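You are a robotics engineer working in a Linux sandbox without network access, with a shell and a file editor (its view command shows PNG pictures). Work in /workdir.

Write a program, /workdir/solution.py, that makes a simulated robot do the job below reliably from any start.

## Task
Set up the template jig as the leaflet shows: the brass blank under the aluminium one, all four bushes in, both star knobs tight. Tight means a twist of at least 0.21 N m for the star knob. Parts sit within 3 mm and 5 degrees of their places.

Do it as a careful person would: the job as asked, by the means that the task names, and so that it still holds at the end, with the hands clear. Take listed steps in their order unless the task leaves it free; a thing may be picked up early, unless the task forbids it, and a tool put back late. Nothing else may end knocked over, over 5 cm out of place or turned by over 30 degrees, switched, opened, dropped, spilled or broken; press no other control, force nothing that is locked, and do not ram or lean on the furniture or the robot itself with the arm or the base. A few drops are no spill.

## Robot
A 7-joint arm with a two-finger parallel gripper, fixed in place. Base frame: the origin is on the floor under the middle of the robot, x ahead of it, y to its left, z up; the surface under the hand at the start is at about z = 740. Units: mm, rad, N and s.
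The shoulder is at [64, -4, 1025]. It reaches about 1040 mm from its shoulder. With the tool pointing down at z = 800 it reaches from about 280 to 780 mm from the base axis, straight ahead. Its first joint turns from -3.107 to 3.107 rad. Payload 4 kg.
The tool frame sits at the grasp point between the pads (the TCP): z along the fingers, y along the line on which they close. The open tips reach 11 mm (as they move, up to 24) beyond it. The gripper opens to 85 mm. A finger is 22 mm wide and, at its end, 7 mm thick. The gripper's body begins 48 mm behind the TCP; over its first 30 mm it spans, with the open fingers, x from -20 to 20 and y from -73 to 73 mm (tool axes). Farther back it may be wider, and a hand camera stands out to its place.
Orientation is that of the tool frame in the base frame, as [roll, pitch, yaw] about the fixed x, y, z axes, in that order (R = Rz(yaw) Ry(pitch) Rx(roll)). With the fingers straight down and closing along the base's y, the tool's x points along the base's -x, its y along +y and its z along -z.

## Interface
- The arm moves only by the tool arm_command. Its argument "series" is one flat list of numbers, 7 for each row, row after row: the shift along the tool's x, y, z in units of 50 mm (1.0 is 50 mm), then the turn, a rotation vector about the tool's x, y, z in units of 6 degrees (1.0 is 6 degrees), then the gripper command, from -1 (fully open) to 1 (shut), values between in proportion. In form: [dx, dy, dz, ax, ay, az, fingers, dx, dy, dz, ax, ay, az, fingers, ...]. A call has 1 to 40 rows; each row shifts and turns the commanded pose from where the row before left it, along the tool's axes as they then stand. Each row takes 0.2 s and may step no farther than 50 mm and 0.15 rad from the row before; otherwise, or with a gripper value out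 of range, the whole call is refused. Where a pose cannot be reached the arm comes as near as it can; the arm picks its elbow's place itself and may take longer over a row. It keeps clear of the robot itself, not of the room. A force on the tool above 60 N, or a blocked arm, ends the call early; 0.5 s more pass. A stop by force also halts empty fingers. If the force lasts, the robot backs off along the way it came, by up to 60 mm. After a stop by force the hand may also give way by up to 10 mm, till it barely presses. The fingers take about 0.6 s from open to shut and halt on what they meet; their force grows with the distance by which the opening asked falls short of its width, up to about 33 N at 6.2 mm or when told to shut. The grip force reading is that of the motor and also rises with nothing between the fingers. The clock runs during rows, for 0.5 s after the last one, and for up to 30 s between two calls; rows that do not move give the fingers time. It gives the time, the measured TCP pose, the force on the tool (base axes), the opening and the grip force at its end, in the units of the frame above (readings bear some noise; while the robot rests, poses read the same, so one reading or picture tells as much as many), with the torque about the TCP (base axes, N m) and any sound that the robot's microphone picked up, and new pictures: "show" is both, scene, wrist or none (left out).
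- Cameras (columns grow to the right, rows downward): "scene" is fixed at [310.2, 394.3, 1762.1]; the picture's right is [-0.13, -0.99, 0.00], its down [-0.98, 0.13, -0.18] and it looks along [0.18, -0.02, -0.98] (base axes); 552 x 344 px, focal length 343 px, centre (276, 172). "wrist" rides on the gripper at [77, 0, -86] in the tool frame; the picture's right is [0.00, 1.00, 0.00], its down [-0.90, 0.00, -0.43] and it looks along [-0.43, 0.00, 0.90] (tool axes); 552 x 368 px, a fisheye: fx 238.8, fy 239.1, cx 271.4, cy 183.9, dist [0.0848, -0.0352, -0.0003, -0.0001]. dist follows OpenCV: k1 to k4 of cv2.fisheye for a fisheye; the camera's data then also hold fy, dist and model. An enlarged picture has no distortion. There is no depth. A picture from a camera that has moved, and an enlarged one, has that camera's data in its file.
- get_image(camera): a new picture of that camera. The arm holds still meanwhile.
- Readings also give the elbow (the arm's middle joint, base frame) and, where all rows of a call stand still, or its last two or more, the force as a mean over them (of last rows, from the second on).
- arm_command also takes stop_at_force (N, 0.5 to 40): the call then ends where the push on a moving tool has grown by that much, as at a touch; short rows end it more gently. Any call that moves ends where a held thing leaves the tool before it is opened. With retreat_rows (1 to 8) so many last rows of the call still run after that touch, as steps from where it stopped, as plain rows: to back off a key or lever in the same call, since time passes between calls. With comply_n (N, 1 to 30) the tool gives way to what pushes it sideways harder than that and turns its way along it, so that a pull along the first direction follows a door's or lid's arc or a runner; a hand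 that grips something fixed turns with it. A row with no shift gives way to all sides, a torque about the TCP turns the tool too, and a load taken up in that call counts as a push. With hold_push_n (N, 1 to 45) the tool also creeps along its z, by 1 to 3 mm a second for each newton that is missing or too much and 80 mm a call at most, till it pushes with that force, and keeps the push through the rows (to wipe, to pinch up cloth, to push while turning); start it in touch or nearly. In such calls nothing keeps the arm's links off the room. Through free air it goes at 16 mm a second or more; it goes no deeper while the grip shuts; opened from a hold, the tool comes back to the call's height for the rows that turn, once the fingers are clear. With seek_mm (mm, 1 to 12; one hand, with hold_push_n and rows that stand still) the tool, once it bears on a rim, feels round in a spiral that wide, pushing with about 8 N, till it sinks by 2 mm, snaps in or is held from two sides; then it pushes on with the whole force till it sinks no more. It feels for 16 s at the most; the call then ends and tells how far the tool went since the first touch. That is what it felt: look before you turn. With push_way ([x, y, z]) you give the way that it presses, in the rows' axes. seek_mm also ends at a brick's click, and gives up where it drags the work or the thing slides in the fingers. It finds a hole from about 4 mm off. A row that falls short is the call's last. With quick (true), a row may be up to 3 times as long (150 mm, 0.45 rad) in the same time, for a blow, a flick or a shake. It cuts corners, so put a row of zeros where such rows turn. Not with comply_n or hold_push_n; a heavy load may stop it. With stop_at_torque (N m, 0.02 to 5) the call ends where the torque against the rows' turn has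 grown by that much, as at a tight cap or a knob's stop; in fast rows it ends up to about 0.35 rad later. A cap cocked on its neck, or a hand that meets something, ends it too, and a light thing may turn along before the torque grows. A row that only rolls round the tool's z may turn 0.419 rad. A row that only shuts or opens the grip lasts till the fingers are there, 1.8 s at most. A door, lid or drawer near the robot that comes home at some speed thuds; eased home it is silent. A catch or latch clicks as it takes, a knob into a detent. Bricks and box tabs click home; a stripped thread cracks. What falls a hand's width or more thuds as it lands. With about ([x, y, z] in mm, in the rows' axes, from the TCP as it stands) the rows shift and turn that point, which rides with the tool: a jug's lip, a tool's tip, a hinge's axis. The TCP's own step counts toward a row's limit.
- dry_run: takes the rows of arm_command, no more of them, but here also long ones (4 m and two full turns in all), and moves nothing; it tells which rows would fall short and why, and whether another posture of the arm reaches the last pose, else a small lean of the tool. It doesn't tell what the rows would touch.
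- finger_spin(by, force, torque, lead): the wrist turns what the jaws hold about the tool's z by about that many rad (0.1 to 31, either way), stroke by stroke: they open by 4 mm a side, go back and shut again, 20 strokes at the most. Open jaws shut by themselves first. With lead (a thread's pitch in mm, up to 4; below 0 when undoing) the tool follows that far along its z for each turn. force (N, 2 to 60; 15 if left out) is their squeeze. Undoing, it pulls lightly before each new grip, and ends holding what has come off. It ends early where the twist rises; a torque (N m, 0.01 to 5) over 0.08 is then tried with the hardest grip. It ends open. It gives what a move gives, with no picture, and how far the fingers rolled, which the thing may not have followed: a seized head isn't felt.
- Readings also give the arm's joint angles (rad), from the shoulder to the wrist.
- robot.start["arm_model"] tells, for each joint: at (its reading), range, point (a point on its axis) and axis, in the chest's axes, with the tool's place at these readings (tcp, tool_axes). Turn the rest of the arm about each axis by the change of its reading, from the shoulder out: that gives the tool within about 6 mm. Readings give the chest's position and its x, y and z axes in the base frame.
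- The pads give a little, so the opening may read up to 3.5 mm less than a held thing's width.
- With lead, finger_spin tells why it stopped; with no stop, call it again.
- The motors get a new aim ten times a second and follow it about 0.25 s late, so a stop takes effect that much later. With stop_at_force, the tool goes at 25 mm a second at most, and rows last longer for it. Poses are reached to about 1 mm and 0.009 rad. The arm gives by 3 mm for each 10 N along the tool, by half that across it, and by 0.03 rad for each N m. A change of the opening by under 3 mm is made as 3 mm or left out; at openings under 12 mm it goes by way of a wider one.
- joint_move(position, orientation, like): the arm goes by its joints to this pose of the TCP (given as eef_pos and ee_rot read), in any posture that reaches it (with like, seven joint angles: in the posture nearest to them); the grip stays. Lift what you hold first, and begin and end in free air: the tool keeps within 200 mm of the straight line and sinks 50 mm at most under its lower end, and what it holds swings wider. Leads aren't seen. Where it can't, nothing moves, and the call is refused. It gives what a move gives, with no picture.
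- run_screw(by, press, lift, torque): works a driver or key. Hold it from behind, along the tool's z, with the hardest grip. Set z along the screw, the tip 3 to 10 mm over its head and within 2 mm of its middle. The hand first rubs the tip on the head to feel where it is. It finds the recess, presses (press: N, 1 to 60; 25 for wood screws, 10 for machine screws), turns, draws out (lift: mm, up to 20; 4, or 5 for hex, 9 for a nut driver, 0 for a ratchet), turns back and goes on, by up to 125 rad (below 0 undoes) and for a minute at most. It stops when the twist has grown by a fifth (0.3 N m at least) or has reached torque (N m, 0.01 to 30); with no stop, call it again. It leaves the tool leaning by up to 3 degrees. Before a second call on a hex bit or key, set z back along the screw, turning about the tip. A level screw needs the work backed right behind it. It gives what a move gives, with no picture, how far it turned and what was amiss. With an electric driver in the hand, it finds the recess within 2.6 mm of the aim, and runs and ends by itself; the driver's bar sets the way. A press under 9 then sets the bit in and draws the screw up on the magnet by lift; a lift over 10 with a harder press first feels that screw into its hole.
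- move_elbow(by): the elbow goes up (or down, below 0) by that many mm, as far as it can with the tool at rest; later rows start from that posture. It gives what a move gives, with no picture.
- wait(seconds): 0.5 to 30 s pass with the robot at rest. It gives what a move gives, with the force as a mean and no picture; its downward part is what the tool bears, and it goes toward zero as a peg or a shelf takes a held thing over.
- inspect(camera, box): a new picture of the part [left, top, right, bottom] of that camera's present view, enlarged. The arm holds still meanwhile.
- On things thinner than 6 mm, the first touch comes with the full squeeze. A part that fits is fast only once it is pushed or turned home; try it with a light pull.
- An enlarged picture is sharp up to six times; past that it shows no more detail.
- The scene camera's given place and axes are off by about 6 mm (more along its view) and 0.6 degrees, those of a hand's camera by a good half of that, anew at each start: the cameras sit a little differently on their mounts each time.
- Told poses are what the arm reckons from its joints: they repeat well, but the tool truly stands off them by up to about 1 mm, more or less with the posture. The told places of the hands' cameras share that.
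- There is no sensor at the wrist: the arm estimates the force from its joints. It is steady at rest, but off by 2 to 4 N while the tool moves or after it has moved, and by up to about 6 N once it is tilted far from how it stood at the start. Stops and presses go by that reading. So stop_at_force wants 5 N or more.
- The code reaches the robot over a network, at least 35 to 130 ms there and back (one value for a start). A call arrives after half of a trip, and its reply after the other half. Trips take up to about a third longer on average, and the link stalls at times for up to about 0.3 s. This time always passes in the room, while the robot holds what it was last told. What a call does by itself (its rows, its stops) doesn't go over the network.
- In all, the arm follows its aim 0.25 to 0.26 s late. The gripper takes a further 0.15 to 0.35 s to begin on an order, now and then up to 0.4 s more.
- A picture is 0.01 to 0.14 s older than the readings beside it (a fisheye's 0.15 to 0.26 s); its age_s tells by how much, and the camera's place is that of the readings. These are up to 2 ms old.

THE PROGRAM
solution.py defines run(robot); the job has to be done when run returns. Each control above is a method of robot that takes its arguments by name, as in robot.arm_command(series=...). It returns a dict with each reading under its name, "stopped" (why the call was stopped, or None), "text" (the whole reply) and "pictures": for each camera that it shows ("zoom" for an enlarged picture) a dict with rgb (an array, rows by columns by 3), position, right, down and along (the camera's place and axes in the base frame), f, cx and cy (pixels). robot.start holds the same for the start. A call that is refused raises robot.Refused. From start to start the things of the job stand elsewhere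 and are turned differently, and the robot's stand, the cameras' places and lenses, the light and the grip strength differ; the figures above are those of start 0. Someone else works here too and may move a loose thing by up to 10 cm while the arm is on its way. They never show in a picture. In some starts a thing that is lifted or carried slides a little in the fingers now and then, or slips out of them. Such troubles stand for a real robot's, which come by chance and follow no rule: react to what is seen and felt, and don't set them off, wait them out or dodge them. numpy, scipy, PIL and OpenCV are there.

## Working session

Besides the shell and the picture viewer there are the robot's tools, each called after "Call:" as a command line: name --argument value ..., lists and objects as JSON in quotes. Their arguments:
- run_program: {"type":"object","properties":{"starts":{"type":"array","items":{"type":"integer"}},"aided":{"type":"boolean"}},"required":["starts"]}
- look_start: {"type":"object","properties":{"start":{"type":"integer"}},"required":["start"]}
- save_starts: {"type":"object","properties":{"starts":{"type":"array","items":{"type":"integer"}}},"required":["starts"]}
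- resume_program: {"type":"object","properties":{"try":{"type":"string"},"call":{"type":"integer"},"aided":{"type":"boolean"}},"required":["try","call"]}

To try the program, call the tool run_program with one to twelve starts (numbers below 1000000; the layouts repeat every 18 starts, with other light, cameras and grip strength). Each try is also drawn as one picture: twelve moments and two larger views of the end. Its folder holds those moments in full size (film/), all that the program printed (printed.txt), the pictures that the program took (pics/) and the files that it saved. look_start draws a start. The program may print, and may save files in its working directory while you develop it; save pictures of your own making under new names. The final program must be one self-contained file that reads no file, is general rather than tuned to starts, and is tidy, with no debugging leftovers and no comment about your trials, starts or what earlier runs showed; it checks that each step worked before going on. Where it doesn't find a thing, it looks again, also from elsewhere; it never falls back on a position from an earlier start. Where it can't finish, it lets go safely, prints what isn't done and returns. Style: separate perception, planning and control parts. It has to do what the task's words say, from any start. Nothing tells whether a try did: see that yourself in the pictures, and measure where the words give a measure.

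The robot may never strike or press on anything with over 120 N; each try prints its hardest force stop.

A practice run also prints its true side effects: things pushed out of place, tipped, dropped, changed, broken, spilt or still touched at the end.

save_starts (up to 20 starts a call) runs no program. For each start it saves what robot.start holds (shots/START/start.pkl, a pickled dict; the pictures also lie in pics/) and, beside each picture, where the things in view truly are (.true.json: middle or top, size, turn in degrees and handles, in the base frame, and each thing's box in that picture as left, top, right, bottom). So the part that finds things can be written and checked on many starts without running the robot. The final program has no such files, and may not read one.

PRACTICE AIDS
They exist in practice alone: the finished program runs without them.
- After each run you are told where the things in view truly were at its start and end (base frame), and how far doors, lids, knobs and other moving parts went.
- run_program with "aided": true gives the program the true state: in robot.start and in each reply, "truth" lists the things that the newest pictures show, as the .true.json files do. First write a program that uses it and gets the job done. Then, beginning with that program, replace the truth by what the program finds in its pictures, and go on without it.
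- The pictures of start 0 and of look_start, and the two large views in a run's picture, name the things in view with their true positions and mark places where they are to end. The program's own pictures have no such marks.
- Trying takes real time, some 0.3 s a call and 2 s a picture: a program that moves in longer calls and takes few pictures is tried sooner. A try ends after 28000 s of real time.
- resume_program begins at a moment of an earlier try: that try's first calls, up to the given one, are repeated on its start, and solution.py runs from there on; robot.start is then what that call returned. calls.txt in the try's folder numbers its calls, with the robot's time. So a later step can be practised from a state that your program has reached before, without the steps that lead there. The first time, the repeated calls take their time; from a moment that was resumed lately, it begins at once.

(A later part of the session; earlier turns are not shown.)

```bash
cd /workdir; sed -n 420,450p src/2_perception.py; cat src/3_planning.py
```

```text
class BenchMap:
    """Where bare table has been seen, on a grid in the base's frame; y points away from the robot."""
    HALF, STEP = 640, 2

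    def __init__(self, frame):
        self.frame = frame
        self.bare = np.zeros((2 * self.HALF // self.STEP + 1,) * 2, bool)

    def add(self, view):
        image, valid = view.from_above(self.frame, self.HALF, self.STEP)
        off = tint(cv2.blur(image, (3, 3))) - view.table_tint
        self.bare |= valid & (np.abs(off[..., 1] - off[..., 0]) < 0.095)

    @property
    def table(self):
        """The one connected stretch of bare table."""
        solid = cv2.morphologyEx(self.bare.astype(np.uint8), cv2.MORPH_OPEN, disc(2))
        _, labels, stats, _ = cv2.connectedComponentsWithStats(solid)
        return labels == 1 + np.argmax(stats[1:, cv2.CC_STAT_AREA])

    @property
    def walls(self):
        """All that is too broad to be a part and may be tall: the walls, the leaflets, and what is unseen."""
        table = self.table
        low = ~grown(~grown(table, 55 / self.STEP), 55 / self.STEP) | table
        before_table = (np.cumsum(low, axis=0) == 0) & low.any(0)
        return grown(grown(~(low | before_table), 16 / self.STEP) & ~(table | before_table), 6 / self.STEP)


# ======================================================================================== planning

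SHOULDER = np.array([60.0, 0.0, 1025.0])
UPPER_ARM, FOREARM, WRIST_TO_TCP = 420.8, 314.4, 309.5
FINGER_PLAY = (6.0, 3.0)  # the gaps that may be left between each pad and a part, the roomier first
GRASP_DEPTHS = (-5.5, -4, -2.5, -1, 0.6, 2, 3.5, 5, 6.5, 8.5, 11)  # how far the tips pass the middle of a grip
SIGHT = np.array([-np.sin(0.14), 0, np.cos(0.14)])  # in the tool frame: the middle of the camera's free field


def downward(heading, pitch=0.0):
    """Fingers down, with the camera's side toward the heading; a pitch swings the fingers that way."""
    return yawed(heading) @ rolled(np.pi) @ pitched(pitch)


def bearing(points):
    return np.arctan2(points[..., 1] - SHOULDER[1], points[..., 0] - SHOULDER[0])


def lean_of(tools):
    return np.arccos(np.clip(-tools[..., 2, 2], -1, 1))


def strain(tools):
    """How awkward each tool pose is for the arm with its elbow up; infinite where it is out of reach."""
    along = tools[:, :3, 2]
    wrist = tools[:, :3, 3] - WRIST_TO_TCP * along
    span, outward = norm(wrist - SHOULDER, axis=1), bearing(wrist)
    bent = np.arccos(np.clip((span ** 2 + FOREARM ** 2 - UPPER_ARM ** 2) / (2 * span * FOREARM), -1, 1))
    slope = np.arcsin((wrist[:, 2] - SHOULDER[2]) / span) - bent
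    forearm = np.stack([np.cos(slope) * np.cos(outward), np.cos(slope) * np.sin(outward), np.sin(slope)], 1)
    hinge = np.cross(forearm, along)
    bend = np.arctan2(norm(hinge, axis=1), (forearm * along).sum(1))
    hinge /= np.maximum(norm(hinge, axis=1, keepdims=True), 1e-9)
    twist = np.arccos(np.clip(hinge[:, 1] * np.cos(outward) - hinge[:, 0] * np.sin(outward), -1, 1))
    roll = np.arccos(np.clip(-(hinge * tools[:, :3, 1]).sum(1), -1, 1))
    radius = norm((wrist - SHOULDER)[:, :2], axis=1)
    cost = (lean_of(tools) / 0.6) ** 2 + 0.05 * roll
    for value, easy, limit in ((span, 690, 722), (span, 330, 285), (radius, 240, 170), (bend, 1.6, 1.9),
                               (bend, 0.55, 0.3), (twist, 0.9, 1.7), (roll, 1.7, 2.6), (lean_of(tools), 1.0, 1.25)):
        used = np.maximum((value - easy) / (limit - easy), 0)
        cost = cost + np.where(used > 1, np.inf, 2 * used ** 2)
    return cost


@lru_cache(maxsize=None)
def hand_points(opening, play):
    """Points all over the hand in the tool frame, closest together at the fingers."""
    fingers = finger_prisms(opening, play)
    tip = finger_tip(opening)
    points = np.vstack([prism.shell(5) for prism in fingers[:4]] + [prism.shell(14) for prism in fingers[4:]]
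                       + [PALM.shell(20)] + [prism.shell(30) for prism in WRIST])
    return points[(points[:, 2] > tip - 13) | (np.abs(points[:, 0]) > 8.9) | (points[:, 2] < tip - 37)]


class Terrain:
    """How high things stand over the bench, as a map with 1 mm cells."""
    MARGINS = (1, 3, 6)

    def __init__(self, ground, things):
        self.ground, self.inward = ground, inv(ground.frame)
        heights = np.zeros(ground.walls.shape, np.float32)
        blocks = [(carry(self.inward @ thing.pose, np.vstack([prism.rim(z)[0] for z in (prism.low, prism.high)])))
                  for thing in things for prism in thing.shape.prisms]
        for block in sorted(blocks, key=lambda block: block[:, 2].max()):
            outline = cv2.convexHull(np.rint((block[:, :2] + BenchMap.HALF) * 16).astype(np.int32))
            cv2.fillConvexPoly(heights, outline, float(block[:, 2].max()), shift=4)
        self.heights = heights
        self.layers = [np.maximum(cv2.dilate(heights, disc(margin)), ground.backdrop) for margin in self.MARGINS]
        self.layers[1:] = [np.maximum(layer, ground.clutter) for layer in self.layers[1:]]

    def rises(self, tools, points):
        """For each margin and tool pose: how far the points would have to rise to be clear."""
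        local = carry(self.inward @ tools, points)
        cells = np.clip(np.rint(local[..., :2]).astype(int) + BenchMap.HALF, 0, 2 * BenchMap.HALF)
        return np.array([(layer[cells[..., 1], cells[..., 0]] - local[..., 2]).max(1) for layer in self.layers])

    def bears(self, part):
        """Whether a part can rest where it was seen: neither in the air nor sunk into the table."""
        return (self.rises(part.pose[None], np.vstack([part.shape.rims[0], part.shape.shell]))[1, 0] > -4
                and carry(self.inward, part.outline)[:, 2].min() > -3)

    def costs(self, tools, points, leeway=0.0):
        """The cost of each tool pose, and by how much of the leeway it must stop short to stay clear."""
        costs, short = strain(tools), np.zeros(len(tools))
        reachable = np.flatnonzero(np.isfinite(costs))
        if len(reachable):
            tight, *roomy = np.maximum(self.rises(tools[reachable], points) + 0.8, 0)
            crowding = sum(weight * np.minimum(rise - tight, 4) for weight, rise in zip((0.8, 0.3), roomy))
            lifted = strain(raised(tools[reachable], 60))
            costs[reachable] += np.where((tight > leeway) | np.isinf(lifted), np.inf, 0.15 * tight + crowding)
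            short[reachable] = tight
        return costs, short

    def free_spots(self, near, count=3):
        """Roomy, well reached points on the bare table, some way apart."""
        taken = (self.heights > 0) | (self.ground.clutter > 0) | self.ground.walls | ~self.ground.table
        room = cv2.distanceTransform((~taken).astype(np.uint8), cv2.DIST_L2, 5)[::8, ::8]
        cells = np.argwhere(room > 30)
        spots = carry(self.ground.frame, np.c_[cells[:, ::-1] * 8 - BenchMap.HALF, np.zeros(len(cells))])
        costs = (0.15 * norm(spots - near, axis=1) + 0.6 * np.abs(norm((spots - SHOULDER)[:, :2], axis=1) - 520)
                 - 3 * np.minimum(room[tuple(cells.T)], 70))
        chosen = []
        while len(chosen) < count and np.isfinite(costs).any():
            chosen.append(spots[costs.argmin()])
            costs[norm(spots - chosen[-1], axis=1) < 70] = np.inf
        return chosen


class Ground:
    """A BenchMap in 1 mm cells, with whatever low things the surveyed parts do not account for."""
    WALL = 1e4
    STEEPNESS = 2.6  # a leaflet leans back from its near edge, and rises by less than this for each mm

    def __init__(self, bench, parts):
        def fine(mask):
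            return np.kron(mask, np.ones((BenchMap.STEP,) * 2, bool))[:2 * BenchMap.HALF + 1, :2 * BenchMap.HALF + 1]

        self.frame, self.walls = bench.frame, fine(bench.walls)
        table = fine(bench.table).astype(np.uint8)
        for part in parts:
            outline = carry(inv(self.frame) @ part.pose, part.shape.rims[0])[:, :2] + BenchMap.HALF
            hull = cv2.convexHull(outline.astype(np.int32))
            cv2.fillConvexPoly(table, hull, 1)
            cv2.polylines(table, [hull], True, 1, 30)
        self.table = table > 0
        self.clutter = np.float32(BATTEN_HEIGHT) * ~self.table
        depth = cv2.dilate(np.cumsum(self.walls, axis=0, dtype=np.float32), np.ones((1, 61), np.uint8))
        self.backdrop = self.walls * np.where(depth < 120, 10 + self.STEEPNESS * depth, np.float32(self.WALL))


@dataclass(frozen=True, eq=False)
class Grasp:
    tool: np.ndarray  # in the part's frame
    width: float
    play: float
    cost: float


@lru_cache(maxsize=None)
def grasps(shape):
    """The ways to hold a shape, the best first. The more of a grip's faces lies well inside the pads, the better."""
    found = []
    for grip in shape.grips:
        face = np.array(list(product(np.arange(-grip.half_x, grip.half_x + 1), [0],
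                                     np.linspace(-grip.half_z, grip.half_z, 11))))
        leans = np.radians(np.arange(-168, 181, 12) if shape.tilts else np.arange(-48, 49, 12))
        if shape.turns > 2 and grip.frame[2, 2] < 0.5:  # the ends of a round part are alike at every lean
            leans = np.radians([0, 30])
        offsets = [(7 * step, 0) if grip.half_x > 20 else (0, 3 * step) for step in range(-3, 4)]
        holds = []
        for lean, (slide, aside), depth in product(leans, offsets, GRASP_DEPTHS):
            tool = pose((slide, 0, 0)) @ downward(0, lean) @ pose((aside, 0, depth - finger_tip(grip.width)))
            x, _, z = carry(inv(tool), face).T
            inside = np.clip(np.minimum(PAD_HALF - np.abs(x), finger_tip(grip.width) - z) / 4, 0, 1)
            holds.append((tool, lean, inside.sum(), grip.cost + ((slide + aside) / 15) ** 2 + 0.8 * (lean != 0)))
        full = max(cover for _, lean, cover, _ in holds if lean == 0)
        found += [Grasp(grip.frame @ tool, grip.width, play, cost + 4 * max(1 - cover / full, 0) + 1.5 * snug)
                  for tool, _, cover, cost in holds if cover > 0.12 * full
                  for snug, play in enumerate(FINGER_PLAY) if grip.width + 2 * play < FULL_OPENING]
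    return sorted(found, key=lambda grasp: grasp.cost)


@dataclass
class Transfer:
    """One pick and place: the part's pose, up to symmetry, before and after, and the grasp that joins them."""
    start: np.ndarray
    goal: np.ndarray
    grasp: Grasp
    cost: float
    short: float         # how far over the goal the fingers may have to let go
    final: bool = False  # whether the goal is its seat; else it is only set down, to be gripped anew

    @property
    def pick(self):
        return self.start @ self.grasp.tool


def best_transfer(terrain, part, goals, leeway, shunned, limit=np.inf):
    """The cheapest way to take a part to one of some poses, shunning picks like those that have failed."""
    starts = part.pose @ part.shape.symmetries
    turning = 0.1 * np.arccos(np.clip(starts[:, :3, 0] @ goals[:, :3, 0].T, -1, 1))
    best = None
    for grasp in grasps(part.shape):
        if grasp.cost >= limit:
            break
        picks, places = starts @ grasp.tool, goals @ grasp.tool
        if grasp.cost + strain(picks).min() + strain(places).min() >= limit:
            continue
        picking = terrain.costs(picks, hand_points(grasp.width, grasp.play))[0]
        for failed in shunned:
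            picking += 3 * ((norm(picks[:, :3, 3] - failed[:3, 3], axis=1) < 12)
                            & (np.abs(picks[:, :3, 1] @ failed[:3, 1]) > 0.9))
        if grasp.cost + picking.min() >= limit:
            continue
        placing, short = terrain.costs(places, hand_points(grasp.width, FINGER_PLAY[1]), leeway)
        totals = grasp.cost + picking[:, None] + placing + turning
        start, goal = np.unravel_index(totals.argmin(), totals.shape)
        if totals[start, goal] < limit:
            limit = totals[start, goal]
            best = Transfer(starts[start], goals[goal], grasp, limit, short[goal])
    return best


def set_down_poses(terrain, part, tilts):
    shape = part.shape
    rests = [shape.rest(tilt) @ yawed(quarter * np.pi / 2) for tilt in tilts
             for quarter in range(0, 4, 4 // np.gcd(shape.turns, 4) if tilt % 180 else 4)]
    return np.array([pose(spot) @ yawed(heading) @ rest for spot in terrain.free_spots(part.middle)
                     for heading in np.arange(18) * np.pi / 9 for rest in rests])


def plan_transfer(terrain, part, goal, shunned):
    """Takes a part to its seat if that goes well; else to a free spot, from where it will go better.

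    There it is stood up if that can be done, else laid on its side, else left upside down. A part
    that has been set down before (eased) is not set down again merely for comfort.
    """
    shape = part.shape
    direct = best_transfer(terrain, part, goal @ shape.symmetries, shape.drop, shunned, 40)
    if direct:
        direct.final = True
        if part.eased or direct.cost < 8:
            return direct
    attitudes = [([0] * (shape is not PIN), 1.5)]
    if not direct:
        attitudes += [([tilt for tilt in shape.tilts if tilt < 180], 6), ([180] * (180 in shape.tilts), 1.5)]
    for tilts, leeway in attitudes:
        aside = tilts and best_transfer(terrain, part, set_down_poses(terrain, part, tilts), leeway, shunned,
                                        direct.cost - 5 if direct else 40)
        if aside:
            return aside
    return direct


def spinning_pose(knob):
    """The tool square over a knob that stands on its stud, with the pads on two lobes each."""
    tools = pose(knob.middle, UP * heading_of(knob.pose)) @ KNOB.symmetries
    tools = raised(tools @ downward(0), KNOB.height / 2 - 13 + finger_tip(KNOB.grips[0].width))
    return tools[np.argmin(strain(tools) + np.abs(wrap(heading_of(tools) - bearing(knob.middle))))]


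def viewpoint(terrain, target, distance, way=-UP):
    """A tool pose from which the wrist camera looks at a point, as nearly along the given way as is easy."""
    turns = [bearing(target) + turn for turn in np.radians(np.arange(-135, 136, 22.5))]
    tools = np.array([aimed(target, distance, downward(turn, pitch))
                      for turn in turns for pitch in np.arange(-0.45, 1.1, 0.2)])
    askew = np.arccos(np.clip(tools[:, :3, :3] @ SIGHT @ way, -1, 1))
    costs = terrain.costs(tools, hand_points(FULL_OPENING, 0))[0] + (askew / 0.3) ** 2
    costs[terrain.rises(tools, hand_points(FULL_OPENING, 0))[-1] > -25] = np.inf
    return tools[costs.argmin()] if np.isfinite(costs).any() else None


def aimed(target, distance, turn):
    """The tool, turned as given, with the camera at a distance from the target and the target in its free field."""
    return pose(target) @ turn @ pose(-distance * SIGHT - WRIST[1].centre * [1, 1, 0] + [0, 0, 86])


def blend(start, end):
    """Poses in easy steps from one to the other, turning the way that keeps the wrist within its range."""
    def split(tool):
        axis = np.cross(-UP, tool[:3, 2])
        lean = axis * lean_of(tool) / max(norm(axis), 1e-9)
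        level = pose(turn=-lean) @ tool
        outward = bearing(tool[:3, 3] - WRIST_TO_TCP * tool[:3, 2])
        return np.r_[tool[:3, 3], lean, outward + wrap(heading_of(level) - outward)]

    first, last = split(start), split(end)
    change = last - first
    rows = max(norm(change[:3]) / 35, norm(change[3:6]) / 0.08 + abs(change[6]) / 0.14, 1)
    return [pose(at[:3], at[3:6]) @ downward(at[6]) for at in np.linspace(first, last, int(np.ceil(rows)) + 1)[1:]]


def route(terrain, start, end, points):
    """Poses that lead up from the start, across over all that stands on the bench, and down to the end."""
    def through(*stops):
        path = np.array([start] + [step for pair in zip((start, *stops), (*stops, end)) for step in blend(*pair)])
        dense = np.concatenate([path[:-1] + share * (path[1:] - path[:-1]) for share in (0, 1 / 3, 2 / 3)] + [path[-1:]])
        lowest = carry(dense, points)[..., 2].min(1) - terrain.ground.frame[2, 3]
        rises = np.maximum(terrain.rises(dense, points)[-1], KNOB.height - lowest)
        open_air = rises < Ground.WALL / 2
        path[:, 2, 3] = np.maximum(path[:, 2, 3], (dense[:, 2, 3] + rises + 12)[open_air].max(initial=0))
        return 1000 * np.count_nonzero(~open_air) + path[:, 2, 3].min() + 40 * len(stops), path

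    hub = terrain.ground.frame[:3, 3] * [1, 1, 0] + UP * max(start[2, 3], end[2, 3])
    over_hub = [pose(hub, turn_of(tool)) for tool in (start, end)]
    _, path = min(through(), through(over_hub[0]), through(over_hub[1]), through(*over_hub), key=lambda way: way[0])
    climb = blend(start, path[0]) + [path[0]] if path[0][2, 3] > start[2, 3] + 1 else []
    sink = [path[-1]] + blend(path[-1], end) if path[-1][2, 3] > end[2, 3] + 1 else []
    return climb + list(path[1:]) + sink
```

```bash
cd /workdir; cat src/4_control.py
```

```text
# ========================================================================================= control

TOUCH = 7.0         # N, at which a guarded move stops
PUSH = 13.0         # N, with which a part is pushed along its chamfers
KNOB_TORQUE = 0.45  # N m; about twice what counts as tight
THREAD_LEAD = 1.25
MOTOR_STEP = np.repeat([1.0, 0.009], 3)  # how finely a pose is reached, in shift and in turn
TABLE_LEVEL = 740.0
ATTEMPTS = 10
SURVEY_SPOTS = ((-240, -110), (0, -110), (240, -110), (240, 150), (0, 150), (-240, 150))  # in the base's frame


class Arm:
    """The robot's controls, in terms of poses. Rows are steps from the commanded pose, the aim."""

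    def __init__(self, robot):
        self.robot, self.reading, self.fingers = robot, robot.start, -1.0
        self.aim = self.pose
        self.lens = robot.start['pictures']['wrist']
        self.mount = inv(self.pose) @ camera_pose(self.lens)

    @property
    def pose(self):
        return pose(self.reading['eef_pos'], Rotation.from_euler('xyz', self.reading['ee_rot']).as_rotvec())

    @property
    def opening(self):
        return self.reading['opening']

    def follow(self, poses, still=0, **options):
        """Runs a row to each pose, then some that stand still. Tells why the arm stopped early, if it did."""
        poses = list(poses)
        while poses or still:
            path, poses = [self.aim, *poses[:36]], poses[36:]
            steps = [inv(before) @ after for before, after in zip(path, path[1:])]
            rows = [[*step[:3, 3] / 50, *np.degrees(turn_of(step)) / 6, self.fingers] for step in steps]
            if not poses:
                rows, still = rows + [[0] * 6 + [self.fingers]] * still, 0
            self.reading = self.robot.arm_command(series=np.ravel(rows).tolist(), **options)
            self.aim = self.pose if self.reading['stopped'] else path[-1]
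            if self.reading['stopped']:
                return self.reading['stopped']
        return None

    def go(self, goal):
        return self.follow(blend(self.aim, goal), still=2)

    def settle(self, within):
        """In free air: makes up for a drift of the aim, till the tool is within so many of the motors' steps of it."""
        goal = self.aim
        for _ in range(4):
            drift = inv(goal) @ self.pose
            steps = np.r_[drift[:3, 3], turn_of(drift)] / MOTOR_STEP
            if np.abs(steps).max() < within:
                return True
            made_up = (steps - np.clip(steps / 4, -0.25, 0.25)) * (np.abs(steps) > 0.55) * MOTOR_STEP
            self.aim = goal @ pose(made_up[:3], made_up[3:])
            if self.go(goal):
                break
        return False

    def lower(self, depth, force=TOUCH):
        """Goes straight down, or up for a depth below nought, and stops at a touch."""
        start, count = self.aim, max(1, int(np.ceil(abs(depth) / 4)))
        return self.follow([raised(start, -depth * (i + 1) / count) for i in range(count)], 1, stop_at_force=force)

    def lift(self, height):
        return self.lower(-height, 2 * PUSH)

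    def seek(self, radius):
        """Feels round for the hole that the held part has just missed."""
        self.follow([], 3, hold_push_n=10, seek_mm=radius, push_way=(-UP @ self.aim[:3, :3]).tolist())
        self.aim = self.pose

    def spin(self):
        """Turns the knob between the fingers some turns on. Tells whether it has come tight."""
        self.reading = self.robot.finger_spin(by=31, lead=THREAD_LEAD, torque=KNOB_TORQUE, force=20)
        self.aim = self.pose
        return 'twist' in (self.reading['stopped'] or '')

    def aim_fingers(self, opening):
        """Sets the opening that the next move takes on its way."""
        self.fingers = float(np.clip(1 - 2 * opening / FULL_OPENING, -1, 1))

    def grip(self, opening):
        self.aim_fingers(opening)
        self.follow([], still=1)

    def unwind(self, goal):
        """Goes to a pose in free air, and into the plain posture with the elbow up."""
        outward = bearing(goal[:3, 3])
        plain = [outward, 0.5, 0, 1.5, 0, 1.1, wrap(outward - heading_of(goal))]
        self.reading = self.robot.joint_move(position=goal[:3, 3].tolist(), like=[float(angle) for angle in plain],
                                             orientation=Rotation.from_matrix(goal[:3, :3]).as_euler('xyz').tolist())
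        self.aim = self.pose if self.reading['stopped'] else goal
        self.follow([], still=2)

    def view(self, picture):
        return View(picture, self.pose, self.mount, [hand_at(self.pose, self.opening)])

    def look(self):
        return self.view(self.robot.get_image(camera='wrist')['pictures']['wrist'])

    def zoom(self, points, margin=0.0):
        """An enlarged picture of some points and so many mm round them."""
        seen = carry(inv(self.pose @ self.mount), points)
        pixels, size = lens(self.lens, seen), np.array(self.lens['rgb'].shape[1::-1])
        half = np.ptp(pixels, axis=0).max() / 2 + margin * self.lens['f'] / norm(seen, axis=1).mean()
        half = np.clip(half, 32, size.min() / 2)
        middle = np.clip((pixels.min(0) + pixels.max(0)) / 2, half, size - half)
        box = [int(edge) for edge in (*(middle - half), *(middle + half))]
        return self.view(self.robot.inspect(camera='wrist', box=box)['pictures']['zoom'])

    def scene(self):
        picture = self.robot.get_image(camera='scene')['pictures']['scene']
        return View(picture, camera_pose(picture), np.eye(4))


class Job:
    """What is known of the bench, and the steps of the job."""

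    def __init__(self, robot):
        self.arm = Arm(robot)
        self.base = self.bench = self.ground = None
        self.held, self.transfer = None, None  # the part in the fingers, in the tool's frame, and its plan
        self.lost = {}                         # for a shape that is missing: where it was last, and likely poses
        self.loose, self.fixtures, self.seated, self.tight, self.shunned = [], [], {}, set(), []

    # ---------------------------------------------------------------------------- getting about

    def things(self, without=None):
        return [thing for thing in (self.base, *self.fixtures, *self.seated.values(), *self.loose)
                if thing is not without]

    def terrain(self, without=None):
        return Terrain(self.ground, self.things(without))

    def travel(self, goal):
        arm = self.arm
        points = hand_points(round(arm.opening), 0)
        if self.held:
            points = np.vstack([points, carry(self.held.pose, self.held.shape.shell)])
        stopped = arm.follow(route(self.terrain(), arm.aim, goal, points), still=2)
        arrived = not stopped and arm.settle(1.3)
        self.check_hold()
        if not arrived:
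            raise Setback(f'a move fell short ({stopped})')

    def check_hold(self):
        if self.held and self.arm.opening < self.transfer.grasp.width - 6:
            shape, where = self.held.shape, carry(self.arm.pose, self.held.middle)
            self.lost[shape], self.held = (where, [self.transfer.start, self.transfer.goal]), None
            raise Setback(f'the {shape.name} slipped out of the fingers')

    def regain_posture(self):
        """Rises over the base, and there undoes whatever twist the arm has got into."""
        home = pose(self.base.middle + UP * 190) @ downward(bearing(self.base.middle))
        self.arm.follow(blend(self.arm.aim, pose(home[:3, 3], turn_of(self.arm.aim))))
        self.arm.unwind(home)

    # ------------------------------------------------------------------------ looking at the bench

    def find_base(self):
        arm = self.arm
        outward = bearing(arm.pose[:3, 3])
        for swing in (None, 0.0, 0.6, -0.6):
            if swing is not None:  # draw the arm out of the scene camera's way
                arm.unwind(pose(SHOULDER + carry(yawed(outward + swing), [300, 0, 50])) @ downward(outward + swing))
            view = arm.scene()
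            guess = propose(view, BASE, np.r_[SHOULDER[:2], TABLE_LEVEL], 800, 1, step=3.0)[0]
            if guess.score < 0.45:
                continue
            facing = yawed(bearing(guess.middle) - np.pi / 2)
            guess.pose = guess.nearest(facing)
            above = aimed(guess.middle, 390, pose(turn=turn_of(guess.pose)) @ downward(np.pi / 2))
            arm.follow(blend(arm.aim, pose(above[:3, 3], turn_of(arm.aim))))
            arm.unwind(above)
            view = arm.look()
            guess = propose(view, BASE, guess.pose[:3, 3], 60, 1)[0]
            if guess.score > 0.55:
                guess.pose = guess.nearest(facing)
                self.base = refine([view], guess, [6, 6, 6, 0.002, 0.002, 0.05], 4, passes=(3, 2, 1))
                return view
        raise Unfinished('the base is nowhere to be seen')

    def calibrate(self):
        """Looks at the base from all sides, to learn how the camera sits on the hand, and where the walls are."""
        arm = self.arm
        wide, close = [self.find_base()], []
        level = pose(turn=turn_of(self.base.pose))
        for heading, pitch, distance, along in ((0.5, 0.6, 390, 0), (0.5, 0.2, 260, 0), (0, 0.05, 200, 40),
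                                                (0, 0.65, 230, 0), (0.5, 0.7, 200, 0), (1, 0.05, 200, -40),
                                                (1, 0.55, 230, 0)):
            target = carry(self.base.pose, [along, 0, 16])
            if arm.follow(blend(arm.aim, aimed(target, distance, level @ downward(heading * np.pi, pitch))), still=3):
                raise Unfinished('the arm cannot move freely over the base')
            if distance > 300:
                wide.append(arm.look())
            else:
                close.append(arm.zoom(self.base.outline, 10))
        arm.mount, self.base = calibrate(close, self.base)
        if not self.base.seen:
            raise Unfinished('the views of the base do not agree')
        self.bench = BenchMap(self.base.pose)
        for view in wide:
            view.mount = arm.mount
            self.bench.add(view)
        self.ground = Ground(self.bench, [])

    def overlook(self, spot, distance, radius):
        """An enlarged picture of the table round a spot, or None where the arm cannot look there."""
        tool = viewpoint(self.terrain(), spot, distance)
        if tool is None:
            return None
        self.arm.aim_fingers(FULL_OPENING)
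        self.travel(tool)
        return self.arm.zoom(spot[None], radius)

    def survey(self):
        """Finds the parts as they are laid out round the base."""
        sightings = []
        for x, y in SURVEY_SPOTS:
            spot = carry(self.base.pose, [x, y, 0])
            view = self.overlook(spot, 340, 180)
            if view:
                self.bench.add(view)
                for shape in {HOLDER, THUMB_NUT, *(seat.shape for seat in SEATS)} - {PIN}:
                    sightings += detect(view, shape, spot + UP * BATTEN_HEIGHT * (shape in PLATES), 190)
        for thing in distinct(sightings, [self.base]):
            (self.fixtures if thing.shape in (HOLDER, THUMB_NUT) else self.loose).append(thing)
        for holder in [thing for thing in self.fixtures if thing.shape is HOLDER][:1]:
            self.loose += [Thing(PIN, holder.pose @ pose((side * SOCKET_X, 0, 4)), holder.score) for side in SIDES]
        self.fixtures += [Thing(BATTENS, raised(part.pose, -BATTEN_HEIGHT)) for part in self.loose
                          if part.shape in PLATES]
        self.ground = Ground(self.bench, self.things())

    def levels(self, shape, spot, radius):
        """The heights round a spot at which a stray part may rest: the flat tops, and its own seats."""
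        table = self.base.pose[2, 3]
        tops = {thing.pose[2, 3] + thing.shape.prisms[0].high for thing in self.things()
                if thing.shape.radius > 30 and norm((thing.middle - spot)[:2]) < thing.shape.radius + 1.5 * radius}
        levels = [table]
        for top in sorted(tops | {table + seat.z for seat in SEATS if seat.shape is shape}):
            if top > levels[-1] + 4:
                levels.append(top)
        return levels

    def confirm(self, guess):
        """A thing's whole pose, from two close views."""
        views = []
        for side in SIDES:
            way = carry(yawed(bearing(guess.middle)) @ rolled(0.55 * side), -UP)
            tool = viewpoint(self.terrain(), guess.middle, 175 + guess.shape.radius, way)
            if tool is not None:
                self.arm.aim_fingers(FULL_OPENING)
                self.travel(tool)
                views.append(self.arm.zoom(guess.outline, 20))
        part = refine(views, guess, ANYHOW, 8, self.things())
        if not any(has_colour(view, part) for view in views):
            part.score = 0.0
        return part

    def guesses(self, shape):
        """Where a missing part may be: the likely poses, then what shows round its last place, then anywhere."""
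        ignored = self.ground.walls | (~self.ground.table & (shape in self.lost))
        near, likely = self.lost.pop(shape, (self.base.middle, []))
        yield from (Thing(shape, at) for at in likely if norm((at[:3, 3] - near)[:2]) < 60)
        spots = [carry(self.base.pose, [x, y, 0]) for x, y in product((-300, -100, 100, 300), (-160, 20, 200))]
        spots.sort(key=lambda spot: norm(spot - near))
        for spot in [np.r_[near[:2], self.base.pose[2, 3]], *spots]:
            view = self.overlook(spot, 270, 140)
            if view:
                view = view.beyond(self.things(), self.ground.frame, ignored)
                found = [thing for level in self.levels(shape, spot, 140) for tilt in (0, *shape.tilts)
                         for thing in detect(view, shape, np.r_[spot[:2], level], 140, tilt, 3, self.things(), UNSURE)]
                yield from distinct([thing for thing in found if thing.score > 0.3], self.things())[:2]

    def search(self, shape):
        for guess in self.guesses(shape):
            part = self.confirm(guess)
            if part.seen and distinct([part], self.things()) and self.terrain().bears(part):
                self.loose.append(part)
                return

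    # -------------------------------------------------------------------------------- moving a part

    def choose(self, shape):
        """The loose part of a shape that is nearest to the base; first looks for any that is missing."""
        def known():
            return sorted((part for part in self.loose if part.shape is shape), key=lambda part: -part.score)

        needed = sum(seat.shape is shape and seat not in self.seated for seat in SEATS)
        if len(known()) < needed:
            self.search(shape)
        if not known():
            raise Unfinished(f'no {shape.name} is to be found')
        return min(known()[:needed], key=lambda part: norm(part.middle - self.base.middle))

    def plan(self, part, goal):
        transfer = plan_transfer(self.terrain(part), part, goal, self.shunned)
        if transfer is None:
            raise Unfinished(f'the {part.shape.name} lies where the hand cannot take it')
        return transfer

    def sight(self, part, transfer):
        """Makes sure of a part's place from just before it."""
        grasp = transfer.grasp
        lookout = transfer.pick @ pose((0, 0, -45 - part.shape.radius / 2))
        points = hand_points(grasp.width, grasp.play)
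        self.arm.aim_fingers(grasp.width + 2 * grasp.play)
        self.travel(raised(lookout, np.clip(self.terrain().rises(lookout[None], points)[0, 0] + 10, 0, 40)))
        seen = refine([self.arm.zoom(part.outline, 15)], part, ON_LEVEL, 8, self.things(part))
        if not seen.seen:
            self.loose.remove(part)
            self.lost[part.shape] = part.middle, []
            raise Setback(f'the {part.shape.name} is not where it was seen')
        part.pose = seen.pose

    def reach_down(self, tool, opening):
        """Brings the open fingers down to a pose, gently. Tells whether they got there."""
        arm = self.arm
        lowest = carry(tool, hand_points(round(opening), 0))[:, 2].min() - self.base.pose[2, 3]
        height = max(KNOB.height + 6 - lowest, 28)
        arm.aim_fingers(opening)
        self.travel(raised(tool, height))
        arm.lower(height)
        return arm.pose[2, 3] - tool[2, 3] < 2.5

    def pick(self, part, transfer):
        arm, grasp = self.arm, transfer.grasp
        opening = grasp.width + 2 * grasp.play
        if self.reach_down(transfer.pick, opening):
            arm.grip(0)
            if abs(arm.opening - grasp.width) < 3.5:
                in_tool = inv(arm.pose) @ transfer.start
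                in_tool[1, 3] = inv(grasp.tool)[1, 3]  # the jaws centre what they take
                self.loose.remove(part)
                self.held, self.transfer = Thing(part.shape, in_tool), transfer
                arm.lift(20)
                self.check_hold()
                return
            arm.grip(opening)
        self.shunned.append(transfer.pick)
        arm.lift(30)
        raise Setback(f'the fingers did not close on the {part.shape.name}')

    def line_up(self, goal, height, guide):
        """Hovers at a height over a goal and looks at the held part and at what is to guide it.

        Gives the tool's pose that would have the part at its goal, and that goal as it was seen.
        """
        arm, shape = self.arm, self.held.shape
        self.travel(raised(goal, height) @ inv(self.held.pose))
        outline = np.vstack([carry(at, shape.rims[0]) for at in (goal, arm.pose @ self.held.pose)])
        view = arm.zoom(outline, 30 if shape.radius < 30 else 15)
        seen = in_fingers(view, self.held)
        if seen.score > 0.4:
            self.held = seen
        if guide:
            others = [Thing(shape, arm.pose @ self.held.pose), *self.things(guide)]
            shown = refine([view], guide, [0.5, 0.5, 0.1, 0.0005, 0.0005, 0.003], 2, others)
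            if shown.score > 0.25:
                goal = shown.pose @ inv(guide.pose) @ goal
        return goal @ inv(self.held.pose), goal

    def place(self, goal, short, guide=None):
        """Puts the held part at its goal, or within `short` over it, lets go and rises. Gives it as expected."""
        arm, shape = self.arm, self.held.shape
        entry = max(self.terrain().rises(goal[None], np.vstack([shape.rims[0], shape.shell]))[0, 0], 0)
        fitted = entry > 6  # whether it has to be threaded into or onto something
        slack = min(short + 2.5, entry - 3) if fitted else short + 4
        for attempt in range(4):
            tool, seen = self.line_up(goal, entry + 16, guide)
            arm.go(raised(tool, entry + 4))
            arm.settle(0.65 if fitted else 1.3)
            arm.lower(entry + 5.5, PUSH if fitted and shape not in PLATES else TOUCH)
            self.check_hold()
            if fitted and arm.pose[2, 3] - tool[2, 3] > slack and (attempt or shape not in PLATES):
                arm.seek(2 + attempt)
                self.check_hold()
            if arm.pose[2, 3] - tool[2, 3] <= slack:
                arm.grip(self.transfer.grasp.width + 2 * FINGER_PLAY[1])
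                self.held = None
                arm.lift(25)
                return Thing(shape, seen)
            arm.lift(tool[2, 3] + entry + 10 - arm.pose[2, 3])
            self.check_hold()
        raise Setback(f'the {shape.name} does not go down')

    def look_back(self, expected):
        """Backs away from a part that has just been let go, and finds how it stands."""
        arm = self.arm
        arm.aim_fingers(min(arm.opening + 20, FULL_OPENING))
        arm.go(raised(arm.aim, 20) @ pose((0, 0, -15)))
        view = arm.zoom(expected.outline, 20)
        part = refine([view], expected, [1, 1, 2, 0.02, 0.02, 0.08], 4, self.things())
        if part.seen and fits(part, expected.pose):
            part = refine([view], expected, ON_LEVEL, 3, self.things())
        else:
            part = self.confirm(part if part.seen else expected)
        if not part.seen:
            self.lost[part.shape] = expected.middle, []
            raise Setback(f'the {part.shape.name} did not stay where it was put')
        self.loose.append(part)
        return part

    def put_back(self):
        self.shunned.append(self.transfer.pick)
        self.look_back(self.place(self.transfer.start, 0))

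    def target(self, seat):
        """Where a seat truly is, and the thing that it is part of: the bushes go by the template."""
        if seat.shape in (SMALL_BUSH, LARGE_BUSH):
            under = next(under for under in SEATS if under.shape is TEMPLATE)
            return self.seated[under].pose @ inv(under.pose) @ seat.pose, self.seated[under]
        return self.base.pose @ seat.pose, self.base

    def fill(self, seat):
        """Brings a part to a seat."""
        goal, guide = self.target(seat)
        self.shunned = []
        for _ in range(ATTEMPTS):
            try:
                if self.held:
                    self.put_back()
                part = self.choose(seat.shape)
                if not fits(part, goal):
                    self.sight(part, self.plan(part, goal))
                    transfer = self.plan(part, goal)
                    self.pick(part, transfer)
                    part = self.look_back(self.place(transfer.goal, transfer.short, guide if transfer.final else None))
                    part.eased = not transfer.final
                if fits(part, goal):
                    self.loose.remove(part)
                    at = np.r_[part.middle[:2], goal[2, 3]]
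                    self.seated[seat] = Thing(seat.shape, pose(at, UP * heading_of(part.nearest(goal))))
                    return
            except Setback as setback:
                print(f'Trying again: {setback}.')
        raise Unfinished(f'the {seat.shape.name} would not go into its place')

    # ------------------------------------------------------------------------------------ the job

    def tighten(self, seat):
        """Spins a knob down its stud until it is tight, and sees that it has come down on the clamp."""
        arm = self.arm
        down = raised(self.base.pose @ seat.pose, -KNOB_TRAVEL)
        for _ in range(3):
            tool = spinning_pose(self.seated[seat])
            twisted = self.reach_down(tool, 44) and any(arm.spin() for _ in range(4))
            arm.grip(44)
            arm.lift(25)
            knob = self.knob_at(down)
            self.regain_posture()
            if knob.seen:
                self.seated[seat] = knob
                if twisted and fits(knob, down):
                    self.tight.add(seat)
                    return
        raise Unfinished('a star knob does not come tight')

    def knob_at(self, down):
        """A knob on its stud, at whatever height and turn it stands."""
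        arm = self.arm
        arm.aim_fingers(FULL_OPENING)
        arm.go(raised(arm.aim, 30))
        view = arm.zoom(carry(down, KNOB.rims[0]), 25)
        tries = [Thing(KNOB, raised(down @ yawed(turn), rise))
                 for rise in (0, KNOB_TRAVEL / 2, KNOB_TRAVEL) for turn in np.arange(6) * np.pi / 18]
        others = [thing for thing in self.things() if thing.shape is not KNOB]
        return max((refine([view], knob, [0.5, 0.5, 2, 0.005, 0.005, 0.1], 2, others) for knob in tries),
                   key=lambda knob: knob.score)

    def assemble(self):
        self.calibrate()
        self.survey()
        for seat in SEATS:
            self.fill(seat)
            if seat.shape is KNOB:
                self.tighten(seat)

    def withdraw(self):
        """Puts down what is held, and takes the hand clear."""
        arm = self.arm
        if self.held:
            try:
                self.put_back()
            except Setback:
                arm.lower(60)
        self.held = None
        arm.grip(min(arm.opening + 10, FULL_OPENING))
        arm.lift(max(TABLE_LEVEL + 180 - arm.pose[2, 3], 1))

    def undone(self):
        return ([f'{seat.shape.name} not in place' for seat in SEATS if seat not in self.seated]
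                + ['star knob not tight' for seat in SEATS if seat.shape is KNOB and seat not in self.tight])


def run(robot):
    job = Job(robot)
    try:
        job.assemble()
    except (Unfinished, Setback, robot.Refused) as trouble:
        print(f'Stopping: {trouble}.')
    job.withdraw()
    print('Not done: ' + '; '.join(job.undone()) if job.undone() else 'The jig is set up and both knobs are tight.')
```

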